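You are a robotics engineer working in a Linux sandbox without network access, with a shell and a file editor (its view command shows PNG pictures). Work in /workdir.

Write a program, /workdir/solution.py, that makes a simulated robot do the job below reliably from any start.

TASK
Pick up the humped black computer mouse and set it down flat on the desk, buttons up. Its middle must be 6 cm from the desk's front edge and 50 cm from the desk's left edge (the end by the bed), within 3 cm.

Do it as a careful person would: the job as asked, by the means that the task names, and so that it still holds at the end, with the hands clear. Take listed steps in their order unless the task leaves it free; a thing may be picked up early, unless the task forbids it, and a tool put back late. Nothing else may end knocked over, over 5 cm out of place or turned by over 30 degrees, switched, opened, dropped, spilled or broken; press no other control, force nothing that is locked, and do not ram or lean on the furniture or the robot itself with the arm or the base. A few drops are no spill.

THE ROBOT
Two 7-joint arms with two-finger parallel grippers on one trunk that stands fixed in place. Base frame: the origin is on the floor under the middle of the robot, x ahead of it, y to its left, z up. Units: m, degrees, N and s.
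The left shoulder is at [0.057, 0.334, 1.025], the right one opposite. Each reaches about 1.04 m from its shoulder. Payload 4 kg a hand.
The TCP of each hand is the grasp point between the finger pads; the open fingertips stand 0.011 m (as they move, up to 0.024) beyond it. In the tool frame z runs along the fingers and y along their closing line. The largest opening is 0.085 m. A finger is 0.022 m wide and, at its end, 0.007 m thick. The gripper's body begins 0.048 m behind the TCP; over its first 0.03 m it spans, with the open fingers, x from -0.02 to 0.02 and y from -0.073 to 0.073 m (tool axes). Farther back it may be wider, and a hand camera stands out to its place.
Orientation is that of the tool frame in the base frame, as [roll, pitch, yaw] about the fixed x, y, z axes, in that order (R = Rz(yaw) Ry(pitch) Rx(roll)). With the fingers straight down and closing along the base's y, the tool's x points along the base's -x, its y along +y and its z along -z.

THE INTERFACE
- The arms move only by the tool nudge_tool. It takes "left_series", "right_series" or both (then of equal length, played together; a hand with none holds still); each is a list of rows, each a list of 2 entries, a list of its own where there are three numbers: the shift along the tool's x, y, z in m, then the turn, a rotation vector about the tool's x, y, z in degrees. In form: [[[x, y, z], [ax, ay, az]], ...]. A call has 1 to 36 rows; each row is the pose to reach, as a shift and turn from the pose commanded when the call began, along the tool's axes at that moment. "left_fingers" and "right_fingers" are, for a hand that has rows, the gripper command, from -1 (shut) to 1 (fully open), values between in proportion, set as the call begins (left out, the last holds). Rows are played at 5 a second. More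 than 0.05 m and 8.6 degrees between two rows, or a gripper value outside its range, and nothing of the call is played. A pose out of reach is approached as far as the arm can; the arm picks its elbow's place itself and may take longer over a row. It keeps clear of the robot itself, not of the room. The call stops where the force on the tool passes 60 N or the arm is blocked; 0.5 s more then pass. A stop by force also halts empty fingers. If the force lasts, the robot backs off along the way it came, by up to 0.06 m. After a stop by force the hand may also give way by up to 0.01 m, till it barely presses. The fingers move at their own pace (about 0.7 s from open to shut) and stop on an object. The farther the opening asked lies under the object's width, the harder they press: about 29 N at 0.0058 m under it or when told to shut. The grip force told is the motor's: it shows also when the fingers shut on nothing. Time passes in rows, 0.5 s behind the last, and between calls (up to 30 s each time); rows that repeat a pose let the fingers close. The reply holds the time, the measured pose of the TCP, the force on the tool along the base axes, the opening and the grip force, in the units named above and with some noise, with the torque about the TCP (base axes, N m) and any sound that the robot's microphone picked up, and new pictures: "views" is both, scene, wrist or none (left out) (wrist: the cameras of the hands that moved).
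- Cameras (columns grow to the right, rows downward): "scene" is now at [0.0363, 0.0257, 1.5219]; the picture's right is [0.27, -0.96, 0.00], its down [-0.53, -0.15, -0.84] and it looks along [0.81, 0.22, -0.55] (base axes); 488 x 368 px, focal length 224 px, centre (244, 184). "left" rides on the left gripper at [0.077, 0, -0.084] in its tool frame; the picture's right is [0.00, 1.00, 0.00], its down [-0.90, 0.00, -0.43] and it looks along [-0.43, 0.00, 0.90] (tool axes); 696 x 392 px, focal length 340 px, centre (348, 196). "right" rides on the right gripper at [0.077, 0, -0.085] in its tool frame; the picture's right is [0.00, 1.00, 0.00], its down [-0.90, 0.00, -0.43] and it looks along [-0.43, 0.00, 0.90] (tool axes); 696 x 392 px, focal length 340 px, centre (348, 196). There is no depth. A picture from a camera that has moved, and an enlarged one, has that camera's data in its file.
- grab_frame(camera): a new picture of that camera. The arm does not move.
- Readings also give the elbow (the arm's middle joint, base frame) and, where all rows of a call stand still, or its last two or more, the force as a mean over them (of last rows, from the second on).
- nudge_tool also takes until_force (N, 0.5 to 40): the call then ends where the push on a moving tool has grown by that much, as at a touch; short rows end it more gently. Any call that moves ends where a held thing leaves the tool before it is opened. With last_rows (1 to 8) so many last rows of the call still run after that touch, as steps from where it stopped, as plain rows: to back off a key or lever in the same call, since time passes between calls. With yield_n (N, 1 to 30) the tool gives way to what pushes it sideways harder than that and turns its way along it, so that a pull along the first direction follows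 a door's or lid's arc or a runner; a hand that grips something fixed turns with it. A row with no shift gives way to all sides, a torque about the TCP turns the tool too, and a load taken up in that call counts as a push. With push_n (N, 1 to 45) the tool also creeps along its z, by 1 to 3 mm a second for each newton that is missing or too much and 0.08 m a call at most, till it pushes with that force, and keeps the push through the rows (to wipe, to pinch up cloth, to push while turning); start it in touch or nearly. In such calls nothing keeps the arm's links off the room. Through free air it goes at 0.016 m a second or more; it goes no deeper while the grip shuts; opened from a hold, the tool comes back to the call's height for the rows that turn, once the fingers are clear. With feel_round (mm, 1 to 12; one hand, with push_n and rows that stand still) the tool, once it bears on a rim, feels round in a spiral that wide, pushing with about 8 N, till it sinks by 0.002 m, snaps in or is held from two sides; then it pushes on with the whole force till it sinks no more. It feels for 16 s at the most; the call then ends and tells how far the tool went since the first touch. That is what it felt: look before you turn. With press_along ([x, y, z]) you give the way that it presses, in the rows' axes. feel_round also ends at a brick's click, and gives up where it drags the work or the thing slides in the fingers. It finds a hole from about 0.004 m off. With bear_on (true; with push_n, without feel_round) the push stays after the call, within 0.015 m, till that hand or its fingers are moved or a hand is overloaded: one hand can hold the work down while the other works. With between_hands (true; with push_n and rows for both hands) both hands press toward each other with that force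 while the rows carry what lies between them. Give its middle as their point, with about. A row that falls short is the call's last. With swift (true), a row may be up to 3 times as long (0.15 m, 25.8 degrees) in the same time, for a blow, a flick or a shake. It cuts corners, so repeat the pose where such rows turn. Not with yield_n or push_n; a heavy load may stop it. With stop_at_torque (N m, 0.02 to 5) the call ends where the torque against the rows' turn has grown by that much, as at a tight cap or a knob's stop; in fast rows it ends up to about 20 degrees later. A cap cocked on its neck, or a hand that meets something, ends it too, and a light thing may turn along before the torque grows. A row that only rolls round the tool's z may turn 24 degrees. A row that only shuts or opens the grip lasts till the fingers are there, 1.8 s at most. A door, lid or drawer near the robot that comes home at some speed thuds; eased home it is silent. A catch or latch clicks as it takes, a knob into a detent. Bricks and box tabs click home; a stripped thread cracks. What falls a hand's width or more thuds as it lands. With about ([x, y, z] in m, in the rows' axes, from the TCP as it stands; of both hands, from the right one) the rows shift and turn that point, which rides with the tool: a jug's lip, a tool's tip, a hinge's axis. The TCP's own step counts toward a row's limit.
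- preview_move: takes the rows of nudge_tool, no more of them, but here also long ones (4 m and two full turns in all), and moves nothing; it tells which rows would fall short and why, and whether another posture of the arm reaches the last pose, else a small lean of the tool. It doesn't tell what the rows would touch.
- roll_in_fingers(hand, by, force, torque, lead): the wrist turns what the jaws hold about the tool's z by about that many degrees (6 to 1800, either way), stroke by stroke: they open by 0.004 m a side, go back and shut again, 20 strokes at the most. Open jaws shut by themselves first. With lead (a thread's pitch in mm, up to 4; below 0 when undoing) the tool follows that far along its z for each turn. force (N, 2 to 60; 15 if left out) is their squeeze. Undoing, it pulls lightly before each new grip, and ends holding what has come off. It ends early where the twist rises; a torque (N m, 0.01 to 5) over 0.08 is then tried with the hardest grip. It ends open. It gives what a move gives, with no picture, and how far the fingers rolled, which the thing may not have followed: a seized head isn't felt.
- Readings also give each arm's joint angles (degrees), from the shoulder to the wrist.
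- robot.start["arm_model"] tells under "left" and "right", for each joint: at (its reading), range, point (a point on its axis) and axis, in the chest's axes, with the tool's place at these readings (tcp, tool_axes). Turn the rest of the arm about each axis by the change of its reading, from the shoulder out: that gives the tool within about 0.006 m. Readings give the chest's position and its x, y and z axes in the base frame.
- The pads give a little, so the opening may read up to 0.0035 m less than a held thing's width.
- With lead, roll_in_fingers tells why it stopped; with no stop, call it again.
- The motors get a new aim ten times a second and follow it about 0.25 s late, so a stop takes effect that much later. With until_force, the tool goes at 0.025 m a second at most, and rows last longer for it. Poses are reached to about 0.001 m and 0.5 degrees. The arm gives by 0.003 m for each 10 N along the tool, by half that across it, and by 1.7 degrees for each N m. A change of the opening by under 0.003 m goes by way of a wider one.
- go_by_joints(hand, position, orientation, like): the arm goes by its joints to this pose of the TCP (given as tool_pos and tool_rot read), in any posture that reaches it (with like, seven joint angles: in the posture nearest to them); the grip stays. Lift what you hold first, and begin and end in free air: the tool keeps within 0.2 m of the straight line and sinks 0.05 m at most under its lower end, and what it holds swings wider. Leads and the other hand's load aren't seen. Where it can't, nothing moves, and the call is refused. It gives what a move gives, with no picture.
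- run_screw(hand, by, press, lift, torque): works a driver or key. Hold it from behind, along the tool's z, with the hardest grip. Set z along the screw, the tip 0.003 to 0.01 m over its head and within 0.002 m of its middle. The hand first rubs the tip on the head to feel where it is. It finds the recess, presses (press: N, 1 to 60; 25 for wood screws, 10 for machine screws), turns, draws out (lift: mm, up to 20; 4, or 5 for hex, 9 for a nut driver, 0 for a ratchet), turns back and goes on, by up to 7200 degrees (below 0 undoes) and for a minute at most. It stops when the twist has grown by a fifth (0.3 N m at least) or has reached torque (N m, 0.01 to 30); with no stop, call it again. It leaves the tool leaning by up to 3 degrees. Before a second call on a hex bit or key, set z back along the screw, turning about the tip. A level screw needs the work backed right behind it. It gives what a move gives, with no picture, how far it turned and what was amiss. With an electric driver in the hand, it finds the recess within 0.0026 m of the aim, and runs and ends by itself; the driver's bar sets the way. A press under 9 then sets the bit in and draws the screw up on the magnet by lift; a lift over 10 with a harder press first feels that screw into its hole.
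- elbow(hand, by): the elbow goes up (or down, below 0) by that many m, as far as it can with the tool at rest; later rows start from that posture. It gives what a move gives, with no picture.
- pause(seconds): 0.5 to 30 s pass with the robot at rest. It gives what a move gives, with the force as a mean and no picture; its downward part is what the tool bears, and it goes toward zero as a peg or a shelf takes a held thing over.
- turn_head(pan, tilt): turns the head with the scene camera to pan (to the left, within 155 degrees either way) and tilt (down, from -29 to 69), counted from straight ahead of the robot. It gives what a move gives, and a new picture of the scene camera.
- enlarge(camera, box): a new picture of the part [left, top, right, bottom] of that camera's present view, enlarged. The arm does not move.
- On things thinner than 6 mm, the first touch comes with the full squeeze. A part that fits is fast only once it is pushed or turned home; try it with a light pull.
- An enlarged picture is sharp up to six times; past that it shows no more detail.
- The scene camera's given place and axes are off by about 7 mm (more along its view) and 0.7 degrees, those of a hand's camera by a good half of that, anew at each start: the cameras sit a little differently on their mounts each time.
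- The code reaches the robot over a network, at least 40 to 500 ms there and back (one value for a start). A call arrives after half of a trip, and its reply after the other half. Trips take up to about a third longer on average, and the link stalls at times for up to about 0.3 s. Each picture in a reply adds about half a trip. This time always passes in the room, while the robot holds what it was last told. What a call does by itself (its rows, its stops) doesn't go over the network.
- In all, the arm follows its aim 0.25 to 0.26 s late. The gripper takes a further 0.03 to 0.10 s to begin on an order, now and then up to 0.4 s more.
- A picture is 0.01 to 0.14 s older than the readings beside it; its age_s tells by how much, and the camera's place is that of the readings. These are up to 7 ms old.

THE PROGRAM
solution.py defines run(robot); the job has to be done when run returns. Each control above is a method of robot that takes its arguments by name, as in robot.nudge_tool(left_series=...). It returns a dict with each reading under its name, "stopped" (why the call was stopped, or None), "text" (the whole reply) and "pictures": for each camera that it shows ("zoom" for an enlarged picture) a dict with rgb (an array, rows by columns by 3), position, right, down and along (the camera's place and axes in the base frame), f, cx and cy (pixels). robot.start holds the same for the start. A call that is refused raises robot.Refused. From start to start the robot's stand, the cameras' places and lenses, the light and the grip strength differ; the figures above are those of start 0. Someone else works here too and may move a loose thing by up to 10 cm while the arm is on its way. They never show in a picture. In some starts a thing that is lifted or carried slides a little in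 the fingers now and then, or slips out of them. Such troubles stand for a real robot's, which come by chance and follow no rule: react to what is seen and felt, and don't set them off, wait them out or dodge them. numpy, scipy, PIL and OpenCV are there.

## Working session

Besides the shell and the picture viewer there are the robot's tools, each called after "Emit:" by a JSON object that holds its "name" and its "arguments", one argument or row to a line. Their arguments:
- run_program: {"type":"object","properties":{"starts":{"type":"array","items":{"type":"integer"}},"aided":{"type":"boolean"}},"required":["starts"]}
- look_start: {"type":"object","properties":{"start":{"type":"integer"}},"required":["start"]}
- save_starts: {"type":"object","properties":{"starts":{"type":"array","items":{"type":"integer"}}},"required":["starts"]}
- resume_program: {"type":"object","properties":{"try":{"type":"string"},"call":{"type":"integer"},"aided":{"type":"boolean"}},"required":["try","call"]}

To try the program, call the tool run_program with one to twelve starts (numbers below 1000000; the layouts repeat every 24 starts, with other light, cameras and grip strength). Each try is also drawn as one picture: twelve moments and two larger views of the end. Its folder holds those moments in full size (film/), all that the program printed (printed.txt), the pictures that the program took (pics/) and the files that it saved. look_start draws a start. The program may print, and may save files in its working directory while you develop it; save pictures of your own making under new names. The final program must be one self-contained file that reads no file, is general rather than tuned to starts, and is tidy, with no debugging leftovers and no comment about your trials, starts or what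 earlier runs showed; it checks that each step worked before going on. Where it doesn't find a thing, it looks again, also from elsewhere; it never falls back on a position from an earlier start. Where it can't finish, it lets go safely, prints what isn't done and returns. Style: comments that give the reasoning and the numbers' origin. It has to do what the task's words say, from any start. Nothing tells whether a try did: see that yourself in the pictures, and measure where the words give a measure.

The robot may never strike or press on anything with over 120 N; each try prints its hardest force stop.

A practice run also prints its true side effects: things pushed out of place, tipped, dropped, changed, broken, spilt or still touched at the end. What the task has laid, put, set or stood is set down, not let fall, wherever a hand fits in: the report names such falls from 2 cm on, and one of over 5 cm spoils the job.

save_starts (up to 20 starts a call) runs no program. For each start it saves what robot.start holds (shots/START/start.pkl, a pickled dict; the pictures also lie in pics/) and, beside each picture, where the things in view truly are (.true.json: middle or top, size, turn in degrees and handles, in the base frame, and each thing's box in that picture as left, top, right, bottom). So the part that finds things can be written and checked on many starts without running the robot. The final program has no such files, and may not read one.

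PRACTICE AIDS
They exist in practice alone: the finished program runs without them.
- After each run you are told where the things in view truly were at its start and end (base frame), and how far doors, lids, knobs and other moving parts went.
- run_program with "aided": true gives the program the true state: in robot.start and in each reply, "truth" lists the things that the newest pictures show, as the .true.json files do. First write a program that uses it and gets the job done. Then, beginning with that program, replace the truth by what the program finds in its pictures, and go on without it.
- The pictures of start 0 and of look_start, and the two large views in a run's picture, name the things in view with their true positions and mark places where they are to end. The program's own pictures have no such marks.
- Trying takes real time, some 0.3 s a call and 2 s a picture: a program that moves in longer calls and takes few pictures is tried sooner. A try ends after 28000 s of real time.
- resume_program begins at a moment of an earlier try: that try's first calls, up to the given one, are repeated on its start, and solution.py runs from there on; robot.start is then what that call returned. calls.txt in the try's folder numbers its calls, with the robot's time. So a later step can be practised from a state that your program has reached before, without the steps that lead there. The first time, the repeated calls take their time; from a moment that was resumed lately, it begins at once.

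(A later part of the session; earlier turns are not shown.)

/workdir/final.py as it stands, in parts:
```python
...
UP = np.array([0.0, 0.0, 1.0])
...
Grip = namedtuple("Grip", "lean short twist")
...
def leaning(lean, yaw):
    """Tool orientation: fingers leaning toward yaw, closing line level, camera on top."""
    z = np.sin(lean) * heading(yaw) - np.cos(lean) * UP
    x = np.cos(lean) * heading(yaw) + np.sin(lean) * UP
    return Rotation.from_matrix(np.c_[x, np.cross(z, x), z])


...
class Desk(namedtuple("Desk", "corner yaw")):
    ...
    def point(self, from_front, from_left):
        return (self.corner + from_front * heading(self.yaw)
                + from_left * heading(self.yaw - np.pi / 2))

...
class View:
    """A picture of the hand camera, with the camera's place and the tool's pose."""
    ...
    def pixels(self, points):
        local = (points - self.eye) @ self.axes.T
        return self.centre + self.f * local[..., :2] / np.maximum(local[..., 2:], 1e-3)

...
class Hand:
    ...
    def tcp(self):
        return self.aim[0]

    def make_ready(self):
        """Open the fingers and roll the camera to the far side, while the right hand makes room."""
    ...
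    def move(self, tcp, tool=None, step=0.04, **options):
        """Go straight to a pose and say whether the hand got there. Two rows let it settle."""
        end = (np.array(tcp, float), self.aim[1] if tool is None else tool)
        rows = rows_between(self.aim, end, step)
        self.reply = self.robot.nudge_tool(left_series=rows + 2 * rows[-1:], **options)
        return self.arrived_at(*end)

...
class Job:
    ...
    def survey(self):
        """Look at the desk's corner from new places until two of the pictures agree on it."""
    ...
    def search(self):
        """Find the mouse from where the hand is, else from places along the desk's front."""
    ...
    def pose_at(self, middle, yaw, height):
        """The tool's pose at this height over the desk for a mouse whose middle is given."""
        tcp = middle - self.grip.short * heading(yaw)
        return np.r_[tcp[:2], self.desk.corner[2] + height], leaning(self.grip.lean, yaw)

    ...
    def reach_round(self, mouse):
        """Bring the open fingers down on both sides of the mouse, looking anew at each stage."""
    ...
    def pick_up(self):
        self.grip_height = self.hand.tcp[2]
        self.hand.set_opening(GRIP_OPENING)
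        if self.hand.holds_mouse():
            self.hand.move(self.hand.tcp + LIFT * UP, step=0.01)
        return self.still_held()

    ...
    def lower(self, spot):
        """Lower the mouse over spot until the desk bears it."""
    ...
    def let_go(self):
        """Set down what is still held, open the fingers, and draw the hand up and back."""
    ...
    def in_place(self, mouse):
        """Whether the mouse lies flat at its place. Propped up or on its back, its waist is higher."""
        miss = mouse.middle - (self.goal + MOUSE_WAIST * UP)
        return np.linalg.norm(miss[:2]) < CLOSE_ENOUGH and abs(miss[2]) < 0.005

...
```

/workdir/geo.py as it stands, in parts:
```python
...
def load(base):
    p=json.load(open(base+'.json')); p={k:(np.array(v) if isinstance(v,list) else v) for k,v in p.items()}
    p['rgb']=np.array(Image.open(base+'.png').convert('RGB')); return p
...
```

View /workdir/runs/008_start14/film.png

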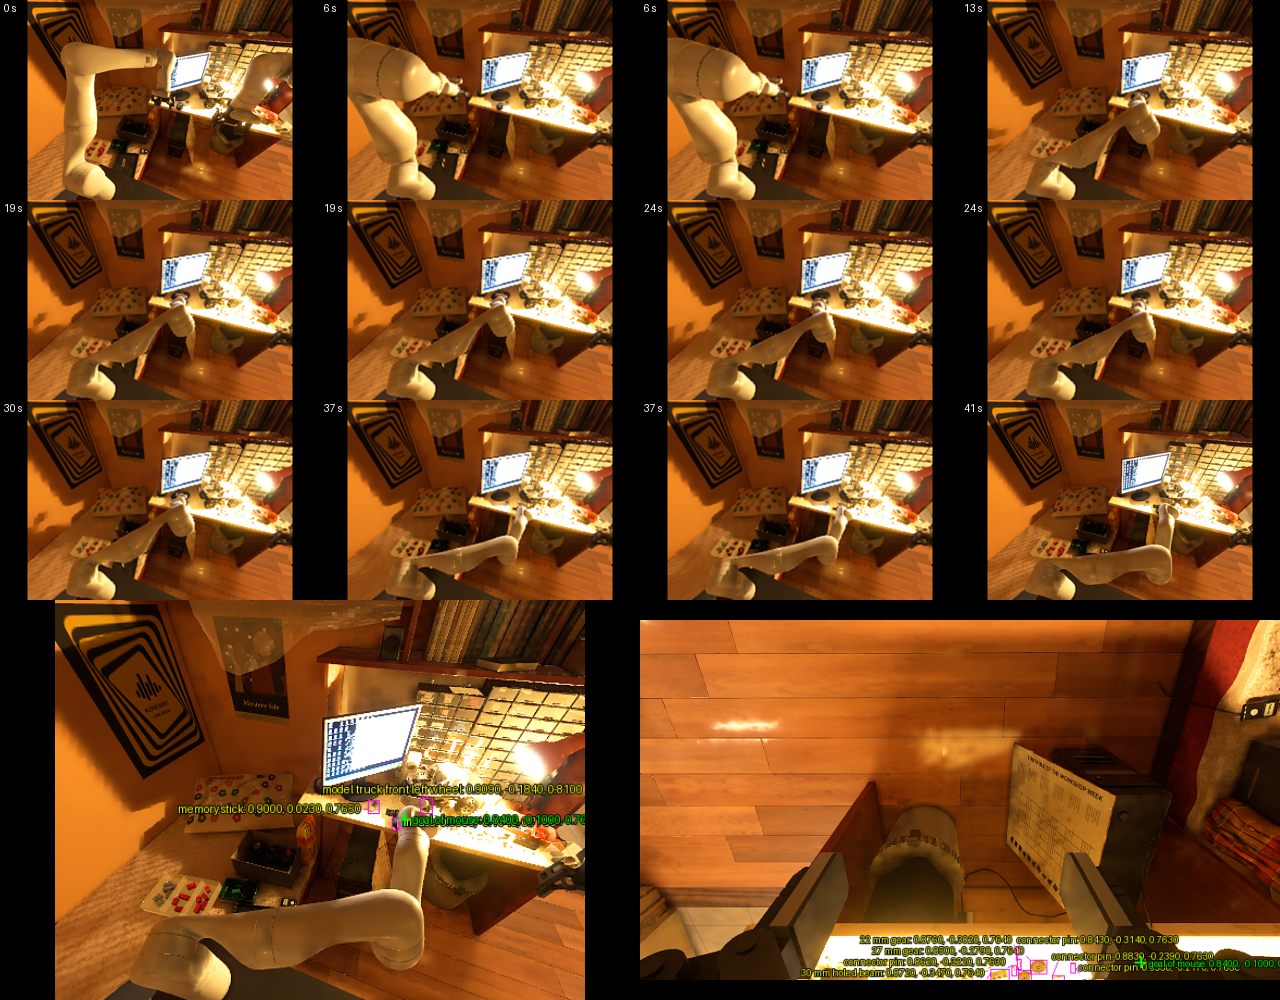

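```bash
cd /workdir && sed -i 's/and abs(miss\[2\]) < 0.005/and abs(miss[2]) < 0.008/' final.py && cat final.py devwrap.py > solution.py && cat > summ.py <<'E'
import sys,glob,re
for d in sorted(glob.glob('runs/%s_*'%sys.argv[1])):
    L=open(d+'/trace.txt').read().splitlines()
    ms=[re.findall(r'\[\(\[(.*?)\], (.*?), (.*?)\)\]',l) for l in L]
    ms=[m[0] for m in ms if m]
    seen=[re.findall(r', ([\d.]+)\) desk',l) for l in L if l.startswith('   seen')]
    print(d,len(L),ms[0] if ms else '',ms[-1] if ms else '','maxtilt',max([float(m[2]) for m in ms] or [0]),[s[0] if s else None for s in seen],open(d+'/printed.txt').read().strip().replace('\n',' | '))
E
```

```text
(no output)
```

Emit:
{"name": "run_program", "arguments": {
  "starts": [15,16,17,18,19,20,21,22,23,24],
  "aided": true
}}

```text
start 15: the program ran to its end; ended at 62 s after 34 calls; force stops 0; side effects: none; picture: runs/009_start15/film.png
truly, at the start (base frame, m): mouse middle [0.825, 0.08, 0.778], turned -90.0 degrees; desk top [0.9, -0.2, 0.76], turned -90.0 degrees; mouse button middle [0.799, 0.068, 0.79], slid to -0.0 (shut 0.0, open 0.002); connector pin middle [0.853, -0.217, 0.763], turned 10.0 degrees; 27 mm gear middle [0.85, -0.279, 0.764], turned 132.0 degrees; connector pin middle [0.843, -0.314, 0.763], turned 10.0 degrees; connector pin middle [0.862, -0.322, 0.763], turned 10.0 degrees
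truly, at the end (base frame, m): mouse middle [0.83, -0.103, 0.778], turned -91.0 degrees; desk top [0.9, -0.2, 0.76], turned -90.0 degrees; mouse button middle [0.804, -0.115, 0.79], slid to -0.0 (shut 0.0, open 0.002); model truck front left wheel middle [0.909, -0.184, 0.81], turned to -0.0 degrees (shut 0.0, open 360.0); connector pin middle [0.853, -0.217, 0.763], turned 10.0 degrees; connector pin middle [0.883, -0.239, 0.763], turned 107.0 degrees; memory stick middle [0.9, 0.023, 0.765], turned -12.0 degrees; 27 mm gear middle [0.85, -0.279, 0.764], turned 132.0 degrees; connector pin middle [0.976, -0.146, 0.763], turned 125.0 degrees; connector pin middle [0.843, -0.314, 0.763], turned 10.0 degrees; 22 mm gear middle [0.876, -0.302, 0.764], turned 123.0 degrees; 32 mm gear middle [0.923, -0.271, 0.764], turned 121.0 degrees; connector pin middle [0.862, -0.322, 0.763], turned 10.0 degrees; 20 mm holed beam middle [0.916, -0.304, 0.764], turned 164.0 degrees; 30 mm holed beam middle [0.872, -0.347, 0.764], turned -69.0 degrees; 17 mm gear middle [0.902, -0.333, 0.764], turned 10.0 degrees
truly, parts that move: mouse button slides from 0 (shut) to 2 (open) mm: -0 at the start, -0 to -0 on the way, -0 at the end; model truck front left wheel turns from 0 (shut) to 360 (open) degrees: -0 at the start, -0 to -0 on the way, -0 at the end; model truck front right wheel turns from 0 (shut) to 360 (open) degrees: -0 at the start, -0 to -0 on the way, -0 at the end; computer power button slides from 0 (shut) to 3 (open) mm: -0 at the start, -0 to -0 on the way, -0 at the end
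The mouse is not in the fingers; picking it up again.
Done: the mouse lies flat, 5.9 cm from the front edge and 50.0 cm from the left edge.

start 16: the program ran to its end; ended at 41 s after 21 calls; force stops 0; side effects: none; picture: runs/009_start16/film.png
truly, at the start (base frame, m): mouse middle [0.825, 0.08, 0.778], turned -90.0 degrees; desk top [0.9, -0.2, 0.76], turned -90.0 degrees; mouse button middle [0.799, 0.068, 0.79], slid to -0.0 (shut 0.0, open 0.002)
truly, at the end (base frame, m): mouse middle [0.834, -0.102, 0.778], turned -91.0 degrees; desk top [0.9, -0.2, 0.76], turned -90.0 degrees; mouse button middle [0.808, -0.113, 0.79], slid to -0.0 (shut 0.0, open 0.002); model truck front left wheel middle [0.909, -0.184, 0.81], turned to -0.0 degrees (shut 0.0, open 360.0); connector pin middle [0.853, -0.217, 0.763], turned 10.0 degrees; connector pin middle [0.883, -0.239, 0.763], turned 107.0 degrees; memory stick middle [0.9, 0.023, 0.765], turned -12.0 degrees; 27 mm gear middle [0.85, -0.279, 0.764], turned 132.0 degrees; connector pin middle [0.976, -0.146, 0.763], turned 125.0 degrees; connector pin middle [0.843, -0.314, 0.763], turned 10.0 degrees; 22 mm gear middle [0.876, -0.302, 0.764], turned 123.0 degrees; 32 mm gear middle [0.923, -0.271, 0.764], turned 121.0 degrees; connector pin middle [0.862, -0.322, 0.763], turned 10.0 degrees; 20 mm holed beam middle [0.916, -0.304, 0.764], turned 164.0 degrees; 30 mm holed beam middle [0.872, -0.347, 0.764], turned -69.0 degrees; 17 mm gear middle [0.902, -0.333, 0.764], turned 10.0 degrees
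truly, parts that move: mouse button slides from 0 (shut) to 2 (open) mm: -0 at the start, -0 to -0 on the way, -0 at the end; model truck front left wheel turns from 0 (shut) to 360 (open) degrees: -0 at the start, -0 to -0 on the way, -0 at the end; model truck front right wheel turns from 0 (shut) to 360 (open) degrees: -0 at the start, -0 to -0 on the way, -0 at the end; computer power button slides from 0 (shut) to 3 (open) mm: -0 at the start, -0 to -0 on the way, -0 at the end
Done: the mouse lies flat, 5.8 cm from the front edge and 50.0 cm from the left edge.

start 17: the program ran to its end; ended at 37 s after 21 calls; force stops 0; side effects: none; picture: runs/009_start17/film.png
truly, at the start (base frame, m): mouse middle [0.825, 0.08, 0.778], turned -90.0 degrees; desk top [0.9, -0.2, 0.76], turned -90.0 degrees; connector pin middle [0.843, -0.314, 0.763], turned 10.0 degrees; 27 mm gear middle [0.85, -0.279, 0.764], turned 132.0 degrees; connector pin middle [0.853, -0.217, 0.763], turned 10.0 degrees; connector pin middle [0.862, -0.322, 0.763], turned 10.0 degrees; 40 mm holed beam middle [0.86, -0.373, 0.764], turned 153.0 degrees; 22 mm gear middle [0.876, -0.302, 0.764], turned 123.0 degrees; 30 mm holed beam middle [0.872, -0.347, 0.764], turned -69.0 degrees; connector pin middle [0.883, -0.239, 0.763], turned 107.0 degrees; mouse button middle [0.799, 0.068, 0.79], slid to -0.0 (shut 0.0, open 0.002); 40 mm holed beam middle [0.845, -0.44, 0.764], turned 98.0 degrees; model truck front left wheel middle [0.909, -0.184, 0.81], turned to -0.0 degrees (shut 0.0, open 360.0); 17 mm gear middle [0.902, -0.333, 0.764], turned 10.0 degrees; 32 mm gear middle [0.882, -0.41, 0.764], turned -68.0 degrees; 20 mm holed beam middle [0.916, -0.304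, 0.764], turned 164.0 degrees
truly, at the end (base frame, m): mouse middle [0.839, -0.102, 0.778], turned -91.0 degrees; desk top [0.9, -0.2, 0.76], turned -90.0 degrees; mouse button middle [0.813, -0.114, 0.79], slid to -0.0 (shut 0.0, open 0.002); model truck front left wheel middle [0.909, -0.184, 0.81], turned to -0.0 degrees (shut 0.0, open 360.0); connector pin middle [0.853, -0.217, 0.763], turned 10.0 degrees; connector pin middle [0.883, -0.239, 0.763], turned 107.0 degrees; memory stick middle [0.9, 0.023, 0.765], turned -12.0 degrees; 27 mm gear middle [0.85, -0.279, 0.764], turned 132.0 degrees; connector pin middle [0.976, -0.146, 0.763], turned 125.0 degrees; connector pin middle [0.843, -0.314, 0.763], turned 10.0 degrees; 22 mm gear middle [0.876, -0.302, 0.764], turned 123.0 degrees; 32 mm gear middle [0.923, -0.271, 0.764], turned 121.0 degrees; connector pin middle [0.862, -0.322, 0.763], turned 10.0 degrees; 20 mm holed beam middle [0.916, -0.304, 0.764], turned 164.0 degrees; 30 mm holed beam middle [0.872, -0.347, 0.764], turned -69.0 degrees; 17 mm gear middle [0.902, -0.333, 0.764], turned 10.0 degrees
truly, parts that move: mouse button slides from 0 (shut) to 2 (open) mm: -0 at the start, -0 to -0 on the way, -0 at the end; model truck front left wheel turns from 0 (shut) to 360 (open) degrees: -0 at the start, -0 to -0 on the way, -0 at the end; model truck front right wheel turns from 0 (shut) to 360 (open) degrees: -0 at the start, -0 to -0 on the way, -0 at the end; computer power button slides from 0 (shut) to 3 (open) mm: -0 at the start, -0 to -0 on the way, -0 at the end
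Done: the mouse lies flat, 5.8 cm from the front edge and 50.1 cm from the left edge.

start 18: the program ran to its end; ended at 38 s after 21 calls; force stops 0; side effects: none; picture: runs/009_start18/film.png
truly, at the start (base frame, m): mouse middle [0.825, 0.08, 0.778], turned -90.0 degrees; desk top [0.9, -0.2, 0.76], turned -90.0 degrees; connector pin middle [0.853, -0.217, 0.763], turned 10.0 degrees
truly, at the end (base frame, m): mouse middle [0.838, -0.102, 0.778], turned -90.0 degrees; desk top [0.9, -0.2, 0.76], turned -90.0 degrees; mouse button middle [0.812, -0.114, 0.79], slid to -0.0 (shut 0.0, open 0.002); model truck front left wheel middle [0.909, -0.184, 0.81], turned to -0.0 degrees (shut 0.0, open 360.0); connector pin middle [0.853, -0.217, 0.763], turned 10.0 degrees; connector pin middle [0.883, -0.239, 0.763], turned 107.0 degrees; memory stick middle [0.9, 0.023, 0.765], turned -12.0 degrees; 27 mm gear middle [0.85, -0.279, 0.764], turned 132.0 degrees; connector pin middle [0.976, -0.146, 0.763], turned 125.0 degrees; connector pin middle [0.843, -0.314, 0.763], turned 10.0 degrees; 22 mm gear middle [0.876, -0.302, 0.764], turned 123.0 degrees; 32 mm gear middle [0.923, -0.271, 0.764], turned 121.0 degrees; connector pin middle [0.862, -0.322, 0.763], turned 10.0 degrees; 20 mm holed beam middle [0.916, -0.304, 0.764], turned 164.0 degrees; 30 mm holed beam middle [0.872, -0.347, 0.764], turned -69.0 degrees; 17 mm gear middle [0.902, -0.333, 0.764], turned 10.0 degrees
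truly, parts that move: mouse button slides from 0 (shut) to 2 (open) mm: -0 at the start, -0 to -0 on the way, -0 at the end; model truck front left wheel turns from 0 (shut) to 360 (open) degrees: -0 at the start, -0 to -0 on the way, -0 at the end; model truck front right wheel turns from 0 (shut) to 360 (open) degrees: -0 at the start, -0 to -0 on the way, -0 at the end; computer power button slides from 0 (shut) to 3 (open) mm: -0 at the start, -0 to -0 on the way, -0 at the end
Done: the mouse lies flat, 5.9 cm from the front edge and 50.1 cm from the left edge.

start 19: the program ran to its end; ended at 39 s after 21 calls; force stops 0; side effects: none; picture: runs/009_start19/film.png
truly, at the start (base frame, m): mouse middle [0.825, 0.08, 0.778], turned -90.0 degrees; desk top [0.9, -0.2, 0.76], turned -90.0 degrees; mouse button middle [0.799, 0.068, 0.79], slid to -0.0 (shut 0.0, open 0.002)
truly, at the end (base frame, m): mouse middle [0.835, -0.102, 0.778], turned -91.0 degrees; desk top [0.9, -0.2, 0.76], turned -90.0 degrees; mouse button middle [0.809, -0.114, 0.79], slid to -0.0 (shut 0.0, open 0.002); model truck front left wheel middle [0.909, -0.184, 0.81], turned to -0.0 degrees (shut 0.0, open 360.0); connector pin middle [0.853, -0.217, 0.763], turned 10.0 degrees; connector pin middle [0.883, -0.239, 0.763], turned 107.0 degrees; memory stick middle [0.9, 0.023, 0.765], turned -12.0 degrees; 27 mm gear middle [0.85, -0.279, 0.764], turned 132.0 degrees; connector pin middle [0.976, -0.146, 0.763], turned 125.0 degrees; connector pin middle [0.843, -0.314, 0.763], turned 10.0 degrees; 22 mm gear middle [0.876, -0.302, 0.764], turned 123.0 degrees; 32 mm gear middle [0.923, -0.271, 0.764], turned 121.0 degrees; connector pin middle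 [0.862, -0.322, 0.763], turned 10.0 degrees; 20 mm holed beam middle [0.916, -0.304, 0.764], turned 164.0 degrees; 30 mm holed beam middle [0.872, -0.347, 0.764], turned -69.0 degrees; 17 mm gear middle [0.902, -0.333, 0.764], turned 10.0 degrees
truly, parts that move: mouse button slides from 0 (shut) to 2 (open) mm: -0 at the start, -0 to -0 on the way, -0 at the end; model truck front left wheel turns from 0 (shut) to 360 (open) degrees: -0 at the start, -0 to -0 on the way, -0 at the end; model truck front right wheel turns from 0 (shut) to 360 (open) degrees: -0 at the start, -0 to -0 on the way, -0 at the end; computer power button slides from 0 (shut) to 3 (open) mm: -0 at the start, -0 to -0 on the way, -0 at the end
Done: the mouse lies flat, 5.9 cm from the front edge and 50.1 cm from the left edge.

start 20: the program ran to its end; ended at 39 s after 21 calls; force stops 0; side effects: none; picture: runs/009_start20/film.png
truly, at the start (base frame, m): mouse middle [0.825, 0.08, 0.778], turned -90.0 degrees; desk top [0.9, -0.2, 0.76], turned -90.0 degrees; mouse button middle [0.799, 0.068, 0.79], slid to -0.0 (shut 0.0, open 0.002)
truly, at the end (base frame, m): mouse middle [0.832, -0.103, 0.778], turned -92.0 degrees; desk top [0.9, -0.2, 0.76], turned -90.0 degrees; mouse button middle [0.805, -0.115, 0.79], slid to -0.0 (shut 0.0, open 0.002); model truck front left wheel middle [0.909, -0.184, 0.81], turned to -0.0 degrees (shut 0.0, open 360.0); connector pin middle [0.853, -0.217, 0.763], turned 10.0 degrees; connector pin middle [0.883, -0.239, 0.763], turned 107.0 degrees; memory stick middle [0.9, 0.023, 0.765], turned -12.0 degrees; 27 mm gear middle [0.85, -0.279, 0.764], turned 132.0 degrees; connector pin middle [0.976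, -0.146, 0.763], turned 125.0 degrees; connector pin middle [0.843, -0.314, 0.763], turned 10.0 degrees; 22 mm gear middle [0.876, -0.302, 0.764], turned 123.0 degrees; 32 mm gear middle [0.923, -0.271, 0.764], turned 121.0 degrees; connector pin middle [0.862, -0.322, 0.763], turned 10.0 degrees; 20 mm holed beam middle [0.916, -0.304, 0.764], turned 164.0 degrees; 30 mm holed beam middle [0.872, -0.347, 0.764], turned -69.0 degrees; 17 mm gear middle [0.903, -0.332, 0.764], turned 10.0 degrees
truly, parts that move: mouse button slides from 0 (shut) to 2 (open) mm: -0 at the start, -0 to -0 on the way, -0 at the end; model truck front left wheel turns from 0 (shut) to 360 (open) degrees: -0 at the start, -0 to -0 on the way, -0 at the end; model truck front right wheel turns from 0 (shut) to 360 (open) degrees: -0 at the start, -0 to -0 on the way, -0 at the end; computer power button slides from 0 (shut) to 3 (open) mm: -0 at the start, -0 to -0 on the way, -0 at the end
Done: the mouse lies flat, 5.8 cm from the front edge and 50.0 cm from the left edge.

start 21: the program ran to its end; ended at 40 s after 22 calls; force stops 0; side effects: none; picture: runs/009_start21/film.png
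truly, at the start (base frame, m): mouse middle [0.825, 0.08, 0.778], turned -90.0 degrees; desk top [0.9, -0.2, 0.76], turned -90.0 degrees; mouse button middle [0.799, 0.068, 0.79], slid to -0.0 (shut 0.0, open 0.002)
truly, at the end (base frame, m): mouse middle [0.831, -0.102, 0.778], turned -91.0 degrees; desk top [0.9, -0.2, 0.76], turned -90.0 degrees; mouse button middle [0.805, -0.114, 0.79], slid to -0.0 (shut 0.0, open 0.002); model truck front left wheel middle [0.909, -0.184, 0.81], turned to -0.0 degrees (shut 0.0, open 360.0); connector pin middle [0.853, -0.217, 0.763], turned 10.0 degrees; memory stick middle [0.9, 0.023, 0.765], turned -12.0 degrees; connector pin middle [0.883, -0.239, 0.763], turned 107.0 degrees; 27 mm gear middle [0.85, -0.279, 0.764], turned 132.0 degrees; connector pin middle [0.976, -0.146, 0.763], turned 125.0 degrees; connector pin middle [0.843, -0.314, 0.763], turned 10.0 degrees; 22 mm gear middle [0.876, -0.302, 0.764], turned 123.0 degrees; 32 mm gear middle [0.923, -0.271, 0.764], turned 121.0 degrees; connector pin middle [0.862, -0.322, 0.763], turned 10.0 degrees; 20 mm holed beam middle [0.916, -0.304, 0.764], turned 164.0 degrees; 30 mm holed beam middle [0.872, -0.347, 0.764], turned -69.0 degrees; 17 mm gear middle [0.902, -0.333, 0.764], turned 10.0 degrees
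truly, parts that move: mouse button slides from 0 (shut) to 2 (open) mm: -0 at the start, -0 to -0 on the way, -0 at the end; model truck front left wheel turns from 0 (shut) to 360 (open) degrees: -0 at the start, -0 to -0 on the way, -0 at the end; model truck front right wheel turns from 0 (shut) to 360 (open) degrees: -0 at the start, -0 to -0 on the way, -0 at the end; computer power button slides from 0 (shut) to 3 (open) mm: -0 at the start, -0 to -0 on the way, -0 at the end
Done: the mouse lies flat, 5.7 cm from the front edge and 50.1 cm from the left edge.

start 22: the program ran to its end; ended at 37 s after 21 calls; force stops 0; side effects: none; picture: runs/009_start22/film.png
truly, at the start (base frame, m): mouse middle [0.825, 0.08, 0.778], turned -90.0 degrees; desk top [0.9, -0.2, 0.76], turned -90.0 degrees; mouse button middle [0.799, 0.068, 0.79], slid to -0.0 (shut 0.0, open 0.002)
truly, at the end (base frame, m): mouse middle [0.832, -0.103, 0.778], turned -90.0 degrees; desk top [0.9, -0.2, 0.76], turned -90.0 degrees; mouse button middle [0.806, -0.115, 0.79], slid to -0.0 (shut 0.0, open 0.002); model truck front left wheel middle [0.909, -0.184, 0.81], turned to -0.0 degrees (shut 0.0, open 360.0); connector pin middle [0.853, -0.217, 0.763], turned 10.0 degrees; connector pin middle [0.883, -0.239, 0.763], turned 107.0 degrees; memory stick middle [0.9, 0.023, 0.765], turned -12.0 degrees; 27 mm gear middle [0.85, -0.279, 0.764], turned 132.0 degrees; connector pin middle [0.976, -0.146, 0.763], turned 125.0 degrees; connector pin middle [0.843, -0.314, 0.763], turned 10.0 degrees; 22 mm gear middle [0.876, -0.302, 0.764], turned 123.0 degrees; 32 mm gear middle [0.923, -0.271, 0.764], turned 121.0 degrees; connector pin middle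 [0.862, -0.322, 0.763], turned 10.0 degrees; 20 mm holed beam middle [0.916, -0.304, 0.764], turned 164.0 degrees; 30 mm holed beam middle [0.872, -0.347, 0.764], turned -69.0 degrees; 17 mm gear middle [0.902, -0.333, 0.764], turned 10.0 degrees
truly, parts that move: mouse button slides from 0 (shut) to 2 (open) mm: -0 at the start, -0 to -0 on the way, -0 at the end; model truck front left wheel turns from 0 (shut) to 360 (open) degrees: -0 at the start, -0 to -0 on the way, -0 at the end; model truck front right wheel turns from 0 (shut) to 360 (open) degrees: -0 at the start, -0 to -0 on the way, -0 at the end; computer power button slides from 0 (shut) to 3 (open) mm: -0 at the start, -0 to -0 on the way, -0 at the end
Done: the mouse lies flat, 6.0 cm from the front edge and 50.0 cm from the left edge.

start 23: the program ran to its end; ended at 43 s after 21 calls; force stops 0; side effects: none; picture: runs/009_start23/film.png
truly, at the start (base frame, m): mouse middle [0.825, 0.08, 0.778], turned -90.0 degrees; desk top [0.9, -0.2, 0.76], turned -90.0 degrees
truly, at the end (base frame, m): mouse middle [0.832, -0.104, 0.778], turned -93.0 degrees; desk top [0.9, -0.2, 0.76], turned -90.0 degrees; mouse button middle [0.806, -0.115, 0.79], slid to -0.0 (shut 0.0, open 0.002); model truck front left wheel middle [0.909, -0.184, 0.81], turned to -0.0 degrees (shut 0.0, open 360.0); connector pin middle [0.853, -0.217, 0.763], turned 10.0 degrees; connector pin middle [0.883, -0.239, 0.763], turned 107.0 degrees; memory stick middle [0.9, 0.023, 0.765], turned -12.0 degrees; 27 mm gear middle [0.85, -0.279, 0.764], turned 132.0 degrees; connector pin middle [0.976, -0.146, 0.763], turned 125.0 degrees; connector pin middle [0.843, -0.314, 0.763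], turned 10.0 degrees; 22 mm gear middle [0.876, -0.302, 0.764], turned 123.0 degrees; 32 mm gear middle [0.923, -0.271, 0.764], turned 121.0 degrees; connector pin middle [0.862, -0.322, 0.763], turned 10.0 degrees; 20 mm holed beam middle [0.916, -0.304, 0.764], turned 164.0 degrees; 30 mm holed beam middle [0.872, -0.347, 0.764], turned -69.0 degrees; 17 mm gear middle [0.902, -0.333, 0.764], turned 10.0 degrees
truly, parts that move: mouse button slides from 0 (shut) to 2 (open) mm: -0 at the start, -0 to -0 on the way, -0 at the end; model truck front left wheel turns from 0 (shut) to 360 (open) degrees: -0 at the start, -0 to -0 on the way, -0 at the end; model truck front right wheel turns from 0 (shut) to 360 (open) degrees: -0 at the start, -0 to -0 on the way, -0 at the end; computer power button slides from 0 (shut) to 3 (open) mm: -0 at the start, -0 to -0 on the way, -0 at the end
Done: the mouse lies flat, 5.8 cm from the front edge and 50.1 cm from the left edge.

start 24: the program ran to its end; ended at 36 s after 21 calls; force stops 0; side effects: none; picture: runs/009_start24/film.png
truly, at the start (base frame, m): mouse middle [0.825, 0.13, 0.778], turned -90.0 degrees; desk top [0.9, -0.15, 0.76], turned -90.0 degrees; mouse button middle [0.799, 0.118, 0.79], slid to -0.0 (shut 0.0, open 0.002)
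truly, at the end (base frame, m): mouse middle [0.836, -0.053, 0.778], turned -91.0 degrees; desk top [0.9, -0.15, 0.76], turned -90.0 degrees; mouse button middle [0.81, -0.064, 0.79], slid to -0.0 (shut 0.0, open 0.002); model truck front left wheel middle [0.909, -0.134, 0.81], turned to -0.0 degrees (shut 0.0, open 360.0); connector pin middle [0.853, -0.167, 0.763], turned 10.0 degrees; connector pin middle [0.883, -0.189, 0.763], turned 107.0 degrees; memory stick middle [0.9, 0.073, 0.765], turned -12.0 degrees; 27 mm gear middle [0.85, -0.229, 0.764], turned 132.0 degrees; connector pin middle [0.976, -0.096, 0.763], turned 125.0 degrees; connector pin middle [0.843, -0.264, 0.763], turned 10.0 degrees; 22 mm gear middle [0.876, -0.252, 0.764], turned 123.0 degrees; 32 mm gear middle [0.923, -0.221, 0.764], turned 121.0 degrees; connector pin middle [0.862, -0.272, 0.763], turned 10.0 degrees; 20 mm holed beam middle [0.916, -0.254, 0.764], turned 164.0 degrees; 30 mm holed beam middle [0.872, -0.297, 0.764], turned -69.0 degrees; 17 mm gear middle [0.902, -0.283, 0.764], turned 10.0 degrees
truly, parts that move: mouse button slides from 0 (shut) to 2 (open) mm: -0 at the start, -0 to -0 on the way, -0 at the end; model truck front left wheel turns from 0 (shut) to 360 (open) degrees: -0 at the start, -0 to -0 on the way, -0 at the end; model truck front right wheel turns from 0 (shut) to 360 (open) degrees: -0 at the start, -0 to -0 on the way, -0 at the end; computer power button slides from 0 (shut) to 3 (open) mm: -0 at the start, -0 to -0 on the way, -0 at the end
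Done: the mouse lies flat, 5.9 cm from the front edge and 50.0 cm from the left edge.
```

```bash
cd /workdir && python3 summ.py 009; sed -n 17,42p runs/009_start15/trace.txt | cut -c1-330; for d in runs/009*; do grep -m1 seen $d/trace.txt; tail -1 $d/trace.txt; done
```

```text
runs/009_start15 43 ('0.825, 0.08, 0.778', '-90.0', '0') ('0.83, -0.103, 0.778', '-91.0', '0') maxtilt 0.0 ['0.99', '0.96', '0.99', '0.89', '0.9', '0.98', '0.84', '0.91', '0.99'] The mouse is not in the fingers; picking it up again. | Done: the mouse lies flat, 5.9 cm from the front edge and 50.0 cm from the left edge.
runs/009_start16 26 ('0.825, 0.08, 0.778', '-90.0', '0') ('0.834, -0.102, 0.778', '-91.0', '0') maxtilt 0.0 ['0.99', '0.98', '0.97', '0.84', '0.98'] Done: the mouse lies flat, 5.8 cm from the front edge and 50.0 cm from the left edge.
runs/009_start17 26 ('0.825, 0.08, 0.778', '-90.0', '0') ('0.839, -0.102, 0.778', '-91.0', '0') maxtilt 0.0 ['0.97', '0.93', '0.91', '0.89', '1.0'] Done: the mouse lies flat, 5.8 cm from the front edge and 50.1 cm from the left edge.
runs/009_start18 26 ('0.825, 0.08, 0.778', '-90.0', '0') ('0.838, -0.102, 0.778', '-90.0', '0') maxtilt 0.0 ['1.0', '0.94', '0.97', '0.92', '0.98'] Done: the mouse lies flat, 5.9 cm from the front edge and 50.1 cm from the left edge.
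runs/009_start19 26 ('0.825, 0.08, 0.778', '-90.0', '0') ('0.835, -0.102, 0.778', '-91.0', '0') maxtilt 0.0 ['1.0', '0.88', '1.0', '0.9', '0.98'] Done: the mouse lies flat, 5.9 cm from the front edge and 50.1 cm from the left edge.
runs/009_start20 26 ('0.825, 0.08, 0.778', '-90.0', '0') ('0.832, -0.103, 0.778', '-92.0', '0') maxtilt 0.0 ['1.0', '0.93', '0.94', '0.94', '1.0'] Done: the mouse lies flat, 5.8 cm from the front edge and 50.0 cm from the left edge.
runs/009_start21 27 ('0.825, 0.08, 0.778', '-90.0', '0') ('0.831, -0.102, 0.778', '-91.0', '0') maxtilt 5.0 ['1.0', '0.93', '0.97', '0.92', '0.98'] Done: the mouse lies flat, 5.7 cm from the front edge and 50.1 cm from the left edge.
runs/009_start22 26 ('0.825, 0.08, 0.778', '-90.0', '0') ('0.832, -0.103, 0.778', '-90.0', '0') maxtilt 0.0 ['1.0', '0.96', '0.99', '0.91', '0.98'] Done: the mouse lies flat, 6.0 cm from the front edge and 50.0 cm from the left edge.
runs/009_start23 26 ('0.825, 0.08, 0.778', '-90.0', '0') ('0.832, -0.104, 0.778', '-93.0', '0') maxtilt 0.0 ['1.0', '0.87', '0.83', '0.9', '1.0'] Done: the mouse lies flat, 5.8 cm from the front edge and 50.1 cm from the left edge.
runs/009_start24 26 ('0.825, 0.13, 0.778', '-90.0', '0') ('0.836, -0.053, 0.778', '-91.0', '0') maxtilt 1.0 ['1.0', '0.94', '1.0', '0.97', '1.0'] Done: the mouse lies flat, 5.9 cm from the front edge and 50.0 cm from the left edge.
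   seen ([0.8267, 0.0796, 0.7665], -0.6, 0.89) desk [0.7788, 0.3978, 0.7596]
nudge {'left_fingers': 0.2705882352941178} t24.4 [0.82, 0.0809, 0.7817] [180.0, -49.9, -0.3] F[-1.4, 0.0, 0.3] w0.0656 g30.7 J[54.9, 78.8, 65.1, 78.2, -107.8, 24.1, 44.3]  [([0.825, 0.081, 0.778], -89.0, 0)]
nudge {} t26.5 [0.819, 0.08, 0.8222] [180.0, -49.9, -0.3] F[-0.5, 0.2, -1.5] w0.0656 g30.8 J[55.3, 74.3, 65.6, 78.7, -100.0, 24.9, 39.8]  [([0.824, 0.08, 0.818], -89.0, 0)]
nudge {} t29.4 [0.8253, -0.1041, 0.8212] [180.0, -49.8, -1.2] F[0.1, -0.1, 0.4] w0.0542 g0.1 J[59.4, 86.9, 83.6, 46.4, -68.6, 39.3, -19.5] stopped in row 12 (left hand): the held thing left the tool; the comma [([0.85, -0.045, 0.778], -102.0, 0)]
nudge {'left_fingers': 1.0} t30.6 [0.8253, -0.104, 0.8227] [180.0, -49.8, -1.1] F[-0.8, 0.6, 0.7] w0.0853 g0.1 J[59.4, 86.8, 83.6, 46.4, -68.5, 39.3, -19.4]  [([0.85, -0.045, 0.778], -102.0, 0)]
nudge {} t32.7 [0.7498, -0.1024, 0.8802] [180.0, -49.9, -1.1] F[-0.5, -0.3, 0.7] w0.0853 g0.0 J[71.5, 78.9, 82.2, 65.8, -69.8, 38.0, -9.1]  [([0.85, -0.045, 0.778], -102.0, 0)]
grab_frame ['stopped', 'text', 'taken', 'truth', 'pictures'] [([0.85, -0.045, 0.778], -102.0, 0)]
   seen ([0.8506, -0.0465, 0.7696], -10.9, 0.9) desk [0.7788, 0.3978, 0.7596]
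nudge {} t35.3 [0.7514, -0.0293, 0.8798] [180.0, -49.9, -10.8] F[1.0, -0.4, -0.1] w0.0853 g0.1 J[56.1, 55.8, 40.5, 83.1, -74.5, 7.6, 37.5]  [([0.85, -0.045, 0.778], -102.0, 0)]
grab_frame ['stopped', 'text', 'taken', 'truth', 'pictures'] [([0.85, -0.045, 0.778], -102.0, 0)]
   seen ([0.8489, -0.0451, 0.7707], -12.7, 0.98) desk [0.7788, 0.3978, 0.7596]
nudge {'until_force': 6} t41.7 [0.8439, -0.0442, 0.8205] [-179.9, -49.7, -12.6] F[0.6, -0.2, -0.4] w0.0853 g0.0 J[48.6, 71.4, 46.5, 60.6, -69.8, 17.2, 25.1]  [([0.85, -0.045, 0.778], -102.0, 0)]
grab_frame ['stopped', 'text', 'taken', 'truth', 'pictures'] [([0.85, -0.045, 0.778], -102.0, 0)]
   seen ([0.8532, -0.0458, 0.7636], -11.5, 0.84) desk [0.7788, 0.3978, 0.7596]
nudge {'until_force': 4} t46.6 [0.8473, -0.044, 0.7754] [180.0, -49.8, -11.6] F[0.0, 0.6, 1.1] w0.0853 g0.3 J[48.1, 76.1, 46.0, 58.6, -72.8, 14.6, 25.2] stopped in row 18 (left hand): the force on the tool changed by as muc [([0.85, -0.045, 0.778], -102.0, 0)]
nudge {} t47.9 [0.8475, -0.0445, 0.7809] [-179.9, -49.8, -11.7] F[1.1, -0.4, -0.6] w0.0853 g0.1 J[48.4, 75.8, 46.7, 58.7, -72.3, 15.2, 24.5]  [([0.85, -0.045, 0.778], -102.0, 0)]
grab_frame ['stopped', 'text', 'taken', 'truth', 'pictures'] [([0.85, -0.045, 0.778], -102.0, 0)]
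   seen ([0.8547, -0.046, 0.7626], -12.5, 0.91) desk [0.7788, 0.3978, 0.7599]
nudge {'left_fingers': 0.2705882352941178} t49.9 [0.8475, -0.0447, 0.7813] [-179.9, -49.8, -11.6] F[-0.2, -0.3, 1.2] w0.0656 g30.4 J[48.4, 75.7, 46.5, 58.7, -72.3, 15.1, 24.6]  [([0.85, -0.045, 0.778], -102.0, 0)]
nudge {} t51.9 [0.8477, -0.0452, 0.8223] [-179.9, -49.8, -11.6] F[-1.0, -0.2, -1.0] w0.0656 g31.0 J[49.5, 72.8, 49.9, 59.2, -69.0, 19.1, 20.8]  [([0.85, -0.046, 0.819], -102.0, 0)]
nudge {} t53.8 [0.8258, -0.104, 0.8213] [-180.0, -50.1, -0.8] F[-0.6, 0.1, -1.3] w0.0656 g30.9 J[58.7, 84.4, 75.9, 46.0, -58.4, 35.9, -23.2]  [([0.829, -0.104, 0.818], -91.0, 0)]
grab_frame ['stopped', 'text', 'taken', 'truth', 'pictures'] [([0.829, -0.104, 0.818], -91.0, 0)]
nudge {'until_force': 3} t58.0 [0.8271, -0.1032, 0.7812] [180.0, -50.0, -0.7] F[0.0, 0.0, 1.0] w0.0656 g30.4 J[58.1, 87.7, 74.8, 45.1, -58.2, 33.2, -25.2] stopped in row 17 (left hand): the force on the tool changed by as muc [([0.83, -0.103, 0.778], -91.0, 0)]
nudge {'left_fingers': 1.0} t59.1 [0.8271, -0.1032, 0.7812] [180.0, -50.0, -0.7] F[-0.2, -0.4, 0.1] w0.0853 g0.0 J[58.1, 87.7, 74.7, 45.1, -58.2, 33.2, -25.2]  [([0.83, -0.103, 0.778], -91.0, 0)]
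nudge {} t61.5 [0.7503, -0.1014, 0.8802] [180.0, -50.1, -0.7] F[0.5, 0.9, -0.2] w0.0853 g0.1 J[70.3, 74.6, 73.2, 65.7, -57.8, 32.3, -14.5]  [([0.83, -0.103, 0.778], -91.0, 0)]
grab_frame ['stopped', 'text', 'taken', 'truth', 'pictures'] [([0.83, -0.103, 0.778], -91.0, 0)]
   seen ([0.8253, 0.0791, 0.7667], -0.2, 0.99) desk [0.7788, 0.3978, 0.7597]
   seen ([0.8293, -0.1035, 0.7705], -1.6, 0.99) desk [0.7788, 0.3978, 0.7599]
   seen ([0.8265, 0.0794, 0.7704], -0.2, 0.99) desk [0.7793, 0.3984, 0.7592]
   seen ([0.8334, -0.102, 0.7722], -0.6, 0.98) desk [0.7793, 0.3984, 0.7598]
   seen ([0.8277, 0.0783, 0.769], 0.1, 0.97) desk [0.7786, 0.397, 0.7569]
   seen ([0.8385, -0.1036, 0.7718], -0.5, 1.0) desk [0.7786, 0.397, 0.76]
   seen ([0.8259, 0.0801, 0.7715], -0.0, 1.0) desk [0.7798, 0.3983, 0.7597]
   seen ([0.8374, -0.1026, 0.7728], 0.3, 0.98) desk [0.7798, 0.3983, 0.76]
   seen ([0.8279, 0.08, 0.7654], 0.0, 1.0) desk [0.7754, 0.3989, 0.7597]
   seen ([0.8344, -0.1026, 0.7709], -0.4, 0.98) desk [0.7754, 0.3989, 0.7598]
   seen ([0.8249, 0.0783, 0.7678], -0.3, 1.0) desk [0.7787, 0.3966, 0.7604]
   seen ([0.8303, -0.1043, 0.7718], -1.8, 1.0) desk [0.7787, 0.3966, 0.76]
   seen ([0.8258, 0.0815, 0.7693], 0.3, 1.0) desk [0.7778, 0.3998, 0.7616]
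   seen ([0.8301, -0.1015, 0.7719], -0.4, 0.98) desk [0.7778, 0.3998, 0.7599]
   seen ([0.8241, 0.0789, 0.764], -0.5, 1.0) desk [0.7769, 0.3976, 0.757]
   seen ([0.8308, -0.1031, 0.7695], -0.6, 0.98) desk [0.7769, 0.3976, 0.7599]
   seen ([0.8247, 0.0767, 0.7646], -0.3, 1.0) desk [0.7786, 0.396, 0.7565]
   seen ([0.8305, -0.1059, 0.7706], -3.1, 1.0) desk [0.7786, 0.396, 0.7599]
   seen ([0.8261, 0.1284, 0.7698], -0.2, 1.0) desk [0.7797, 0.447, 0.7596]
   seen ([0.8347, -0.0536, 0.7725], -0.4, 1.0) desk [0.7797, 0.447, 0.7601]
```

```bash
cd /workdir && sed -n 17,30p runs/009_start21/trace.txt | cut -c1-330; cat testvis.py | head -60
```

```text
   seen ([0.8272, 0.0795, 0.7679], 0.2, 0.92) desk [0.7778, 0.3998, 0.7599]
nudge {'left_fingers': 0.2705882352941178} t24.8 [0.8219, 0.0796, 0.7829] [-180.0, -49.9, -0.1] F[0.1, 0.1, -0.4] w0.066 g28.1 J[54.1, 77.6, 62.8, 77.5, -105.8, 22.2, 44.0]  [([0.825, 0.079, 0.778], -90.0, 0)]
nudge {} t26.8 [0.8225, 0.0799, 0.8225] [179.9, -49.9, 0.0] F[0.2, 0.7, -1.3] w0.066 g28.0 J[54.2, 73.4, 63.5, 77.9, -97.9, 23.2, 39.1]  [([0.826, 0.08, 0.818], -90.0, 0)]
nudge {} t29.9 [0.8277, -0.0994, 0.821] [179.8, -50.2, -0.4] F[0.5, -0.4, -0.9] w0.066 g27.8 J[59.2, 86.9, 83.2, 46.7, -68.0, 38.6, -19.9]  [([0.83, -0.099, 0.816], -91.0, 5)]
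grab_frame ['stopped', 'text', 'taken', 'truth', 'pictures'] [([0.83, -0.099, 0.816], -91.0, 5)]
nudge {'until_force': 3} t33.8 [0.8278, -0.1017, 0.7852] [179.9, -50.2, -0.5] F[-0.4, 0.7, -1.0] w0.066 g27.9 J[58.8, 89.8, 82.2, 45.4, -67.4, 36.3, -22.4] stopped in row 15 (left hand): the force on the tool changed by as muc [([0.831, -0.102, 0.78], -91.0, 0)]
nudge {'until_force': 8} t35.6 [0.8278, -0.102, 0.7826] [180.0, -50.4, -0.6] F[0.0, 1.0, 6.5] w0.066 g27.5 J[59.0, 90.1, 82.0, 45.6, -67.2, 35.8, -22.6]  [([0.831, -0.102, 0.778], -91.0, 0)]
nudge {'left_fingers': 1.0} t37.2 [0.8277, -0.102, 0.7825] [-179.9, -50.5, -0.7] F[0.0, 0.0, 0.8] w0.0853 g0.1 J[59.0, 90.1, 82.0, 45.7, -67.1, 35.7, -22.5]  [([0.831, -0.102, 0.778], -91.0, 0)]
nudge {} t39.6 [0.7532, -0.1001, 0.8811] [-180.0, -50.1, -0.3] F[0.3, 0.8, 0.7] w0.0853 g0.0 J[71.0, 78.3, 80.8, 65.1, -66.7, 37.1, -11.5]  [([0.831, -0.102, 0.778], -91.0, 0)]
grab_frame ['stopped', 'text', 'taken', 'truth', 'pictures'] [([0.831, -0.102, 0.778], -91.0, 0)]
   seen ([0.8301, -0.1015, 0.7719], -0.4, 0.98) desk [0.7778, 0.3998, 0.7599]
import pickle,glob,sys,time,numpy as np
import final as F
def rep(l): return {'pictures':{'left':l['pic']},'left_tool_pos':l['pos'],'left_tool_rot':l['rot']}
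F.GOOD_MATCH=0
orig=F.fit_mouse; ALL=[]
def spy(*a):
    r=orig(*a)
    if r: ALL.append(r)
    return r
F.fit_mouse=spy
rows={}
for f in sorted(glob.glob('runs/006_start*/log.pkl')):
    L=pickle.load(open(f,'rb')); D=L[0]['desk']; corner=np.array([D[0]-0.12,D[1]+0.6,0.76])
    me=F.camera_mount_error([F.View(rep(l)) for l in L[:2]])
    S=[F.sight_desk(F.View(rep(l),me)) for l in L[:2]]; desk=F.locate_desk(*S)
    print(f,(me*1000).round(1),'yaw %.2f'%np.degrees(desk.yaw),'corner',((desk.corner-corner)*1000).round(1),'goal',((desk.point(.06,.5)-corner-[.06,-.5,0])*1000).round(1))
    for l in L:
        if l['tag'] in('lookA','lookB','hover','near','away','up','touch'):
            v=F.View(rep(l),me); ALL.clear(); t=time.process_time(); m=F.find_mouse(v,desk); t=time.process_time()-t
            c=np.array(l['mouse']['centre']); c[2]=0.76+F.MOUSE_WAIST; oth=max([a.match for a in ALL if np.linalg.norm((a.middle-c)[:2])>0.02]+[0])
            rows.setdefault(l['tag'],[]).append([*((m.middle-c)*1000),np.degrees(m.yaw)-l['mouse']['yaw']-90,m.match,oth,t])
np.set_printoptions(suppress=True,linewidth=200)
for k,E in rows.items():
    E=np.array(E); print(k,'mean',E.mean(0).round(2),'sd',E.std(0)[:4].round(2),'max',np.abs(E).max(0).round(2),'minq',E[:,4].min().round(2))
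```

```bash
cd /workdir && ls runs/009_start24/pics; python3 - <<'E'
import pickle,numpy as np,cv2, final as F
L=pickle.load(open('runs/009_start24/log.pkl','rb'))
print(len(L))
ims=[]
for r in (L[0],L[1]):
    p=r['pictures']['left']; v=F.View(r)
    # top view at desk height
    x,y=np.meshgrid(np.arange(1.15,0.72,-0.001),np.arange(0.5,-0.15,-0.001),indexing='ij')
    P=np.stack([x,y,np.full_like(x,0.76)],-1); px=v.pixels(P).astype(np.float32)
    im=cv2.remap(p['rgb'],px[...,0]-.5,px[...,1]-.5,cv2.INTER_LINEAR)
    c=(int((0.5-0.13)*1000),int((1.15-0.825)*1000)); cv2.circle(im,c,100,(0,255,0),1)
    ims.append(im)
top=np.hstack(ims)
raw=np.hstack([L[0]['pictures']['left']['rgb'],L[1]['pictures']['left']['rgb']])
raw=cv2.resize(raw,(top.shape[1],int(raw.shape[0]*top.shape[1]/raw.shape[1])))
cv2.imwrite('pics/free.png',np.vstack([top,raw])[...,::-1])
E
```

```text
000_left.json
000_left.png
000_right.json
000_right.png
000_scene.json
000_scene.png
004_left.json
004_left.png
006_left.json
006_left.png
007_left.json
007_left.png
010_left.json
010_left.png
013_left.json
013_left.png
017_left.json
017_left.png
022_left.json
022_left.png
027_left.json
027_left.png
8
```

View /workdir/pics/free.png

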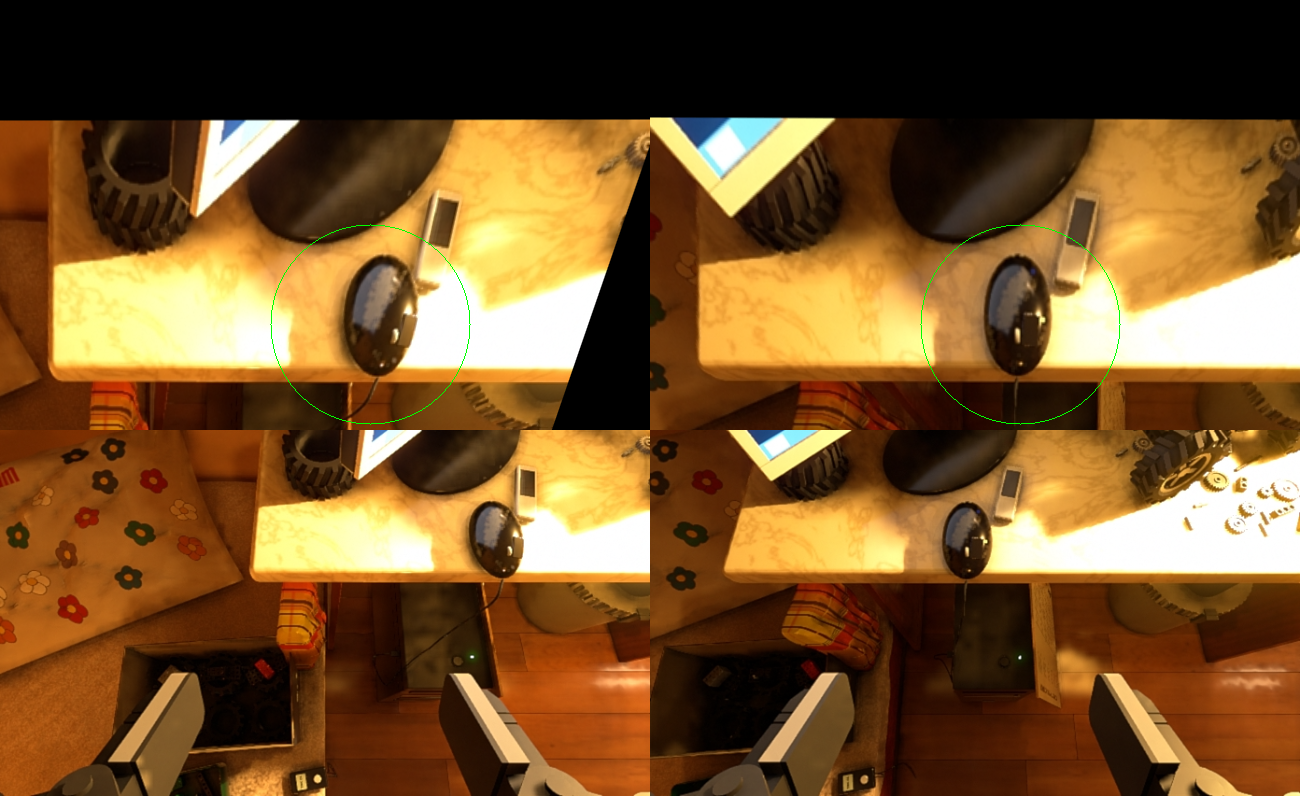

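```bash
cd /workdir && cat > mkdriver.py <<'E'
import pickle,sys
# usage: mkdriver.py start:front,left,yaw ...
cases={}
for a in sys.argv[1:]:
    s,c=a.split(':'); st=pickle.load(open('shots/%s/start.pkl'%s,'rb'))
    cases[tuple(st['left_tool_pos'])]=tuple(map(float,c.split(',')))
drv='''
CASES=%r
def prepare(spy):
    key=min(CASES,key=lambda k:np.linalg.norm(np.array(k)-spy.start['left_tool_pos']))
    ff,fl,yw=CASES[key]
    class Drv(Job):
        grip=Grip(np.radians(65),0.022,0)
        goal=property(lambda s:s.desk.point(ff,fl))
        def carry(s):
            y=np.radians(yw); h=s.grip_height-s.desk.corner[2]+0.025
            s.hand.move(*s.pose_at(s.desk.point(0.04,fl),y,h),step=0.02)
            s.hand.move(*s.pose_at(s.goal,y,h),step=0.005,until_force=6)
            s.lower(s.hand.tcp[:2]); return True
    j=Drv(spy); j.hand.make_ready(); j.survey(); m=j.search()
    j.reach_round(m) and j.pick_up() and j.carry(); j.let_go()
    j.hand.move(j.desk.point(-0.15,0.3)+0.2*UP); j.hand.move((0.5,0.2,1.03),leaning(0,0))
    spy.start=j.hand.reply; spy.txt.append('======== program')
'''%cases
open('solution.py','w').write(open('final.py').read()+open('devwrap.py').read()+drv)
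E
python3 mkdriver.py 0:0.045,0.22,0 1:0.08,0.225,0 2:0.05,0.42,0 3:0.065,0.25,20 && python3 -c "import solution"
```

```text
(no output)
```

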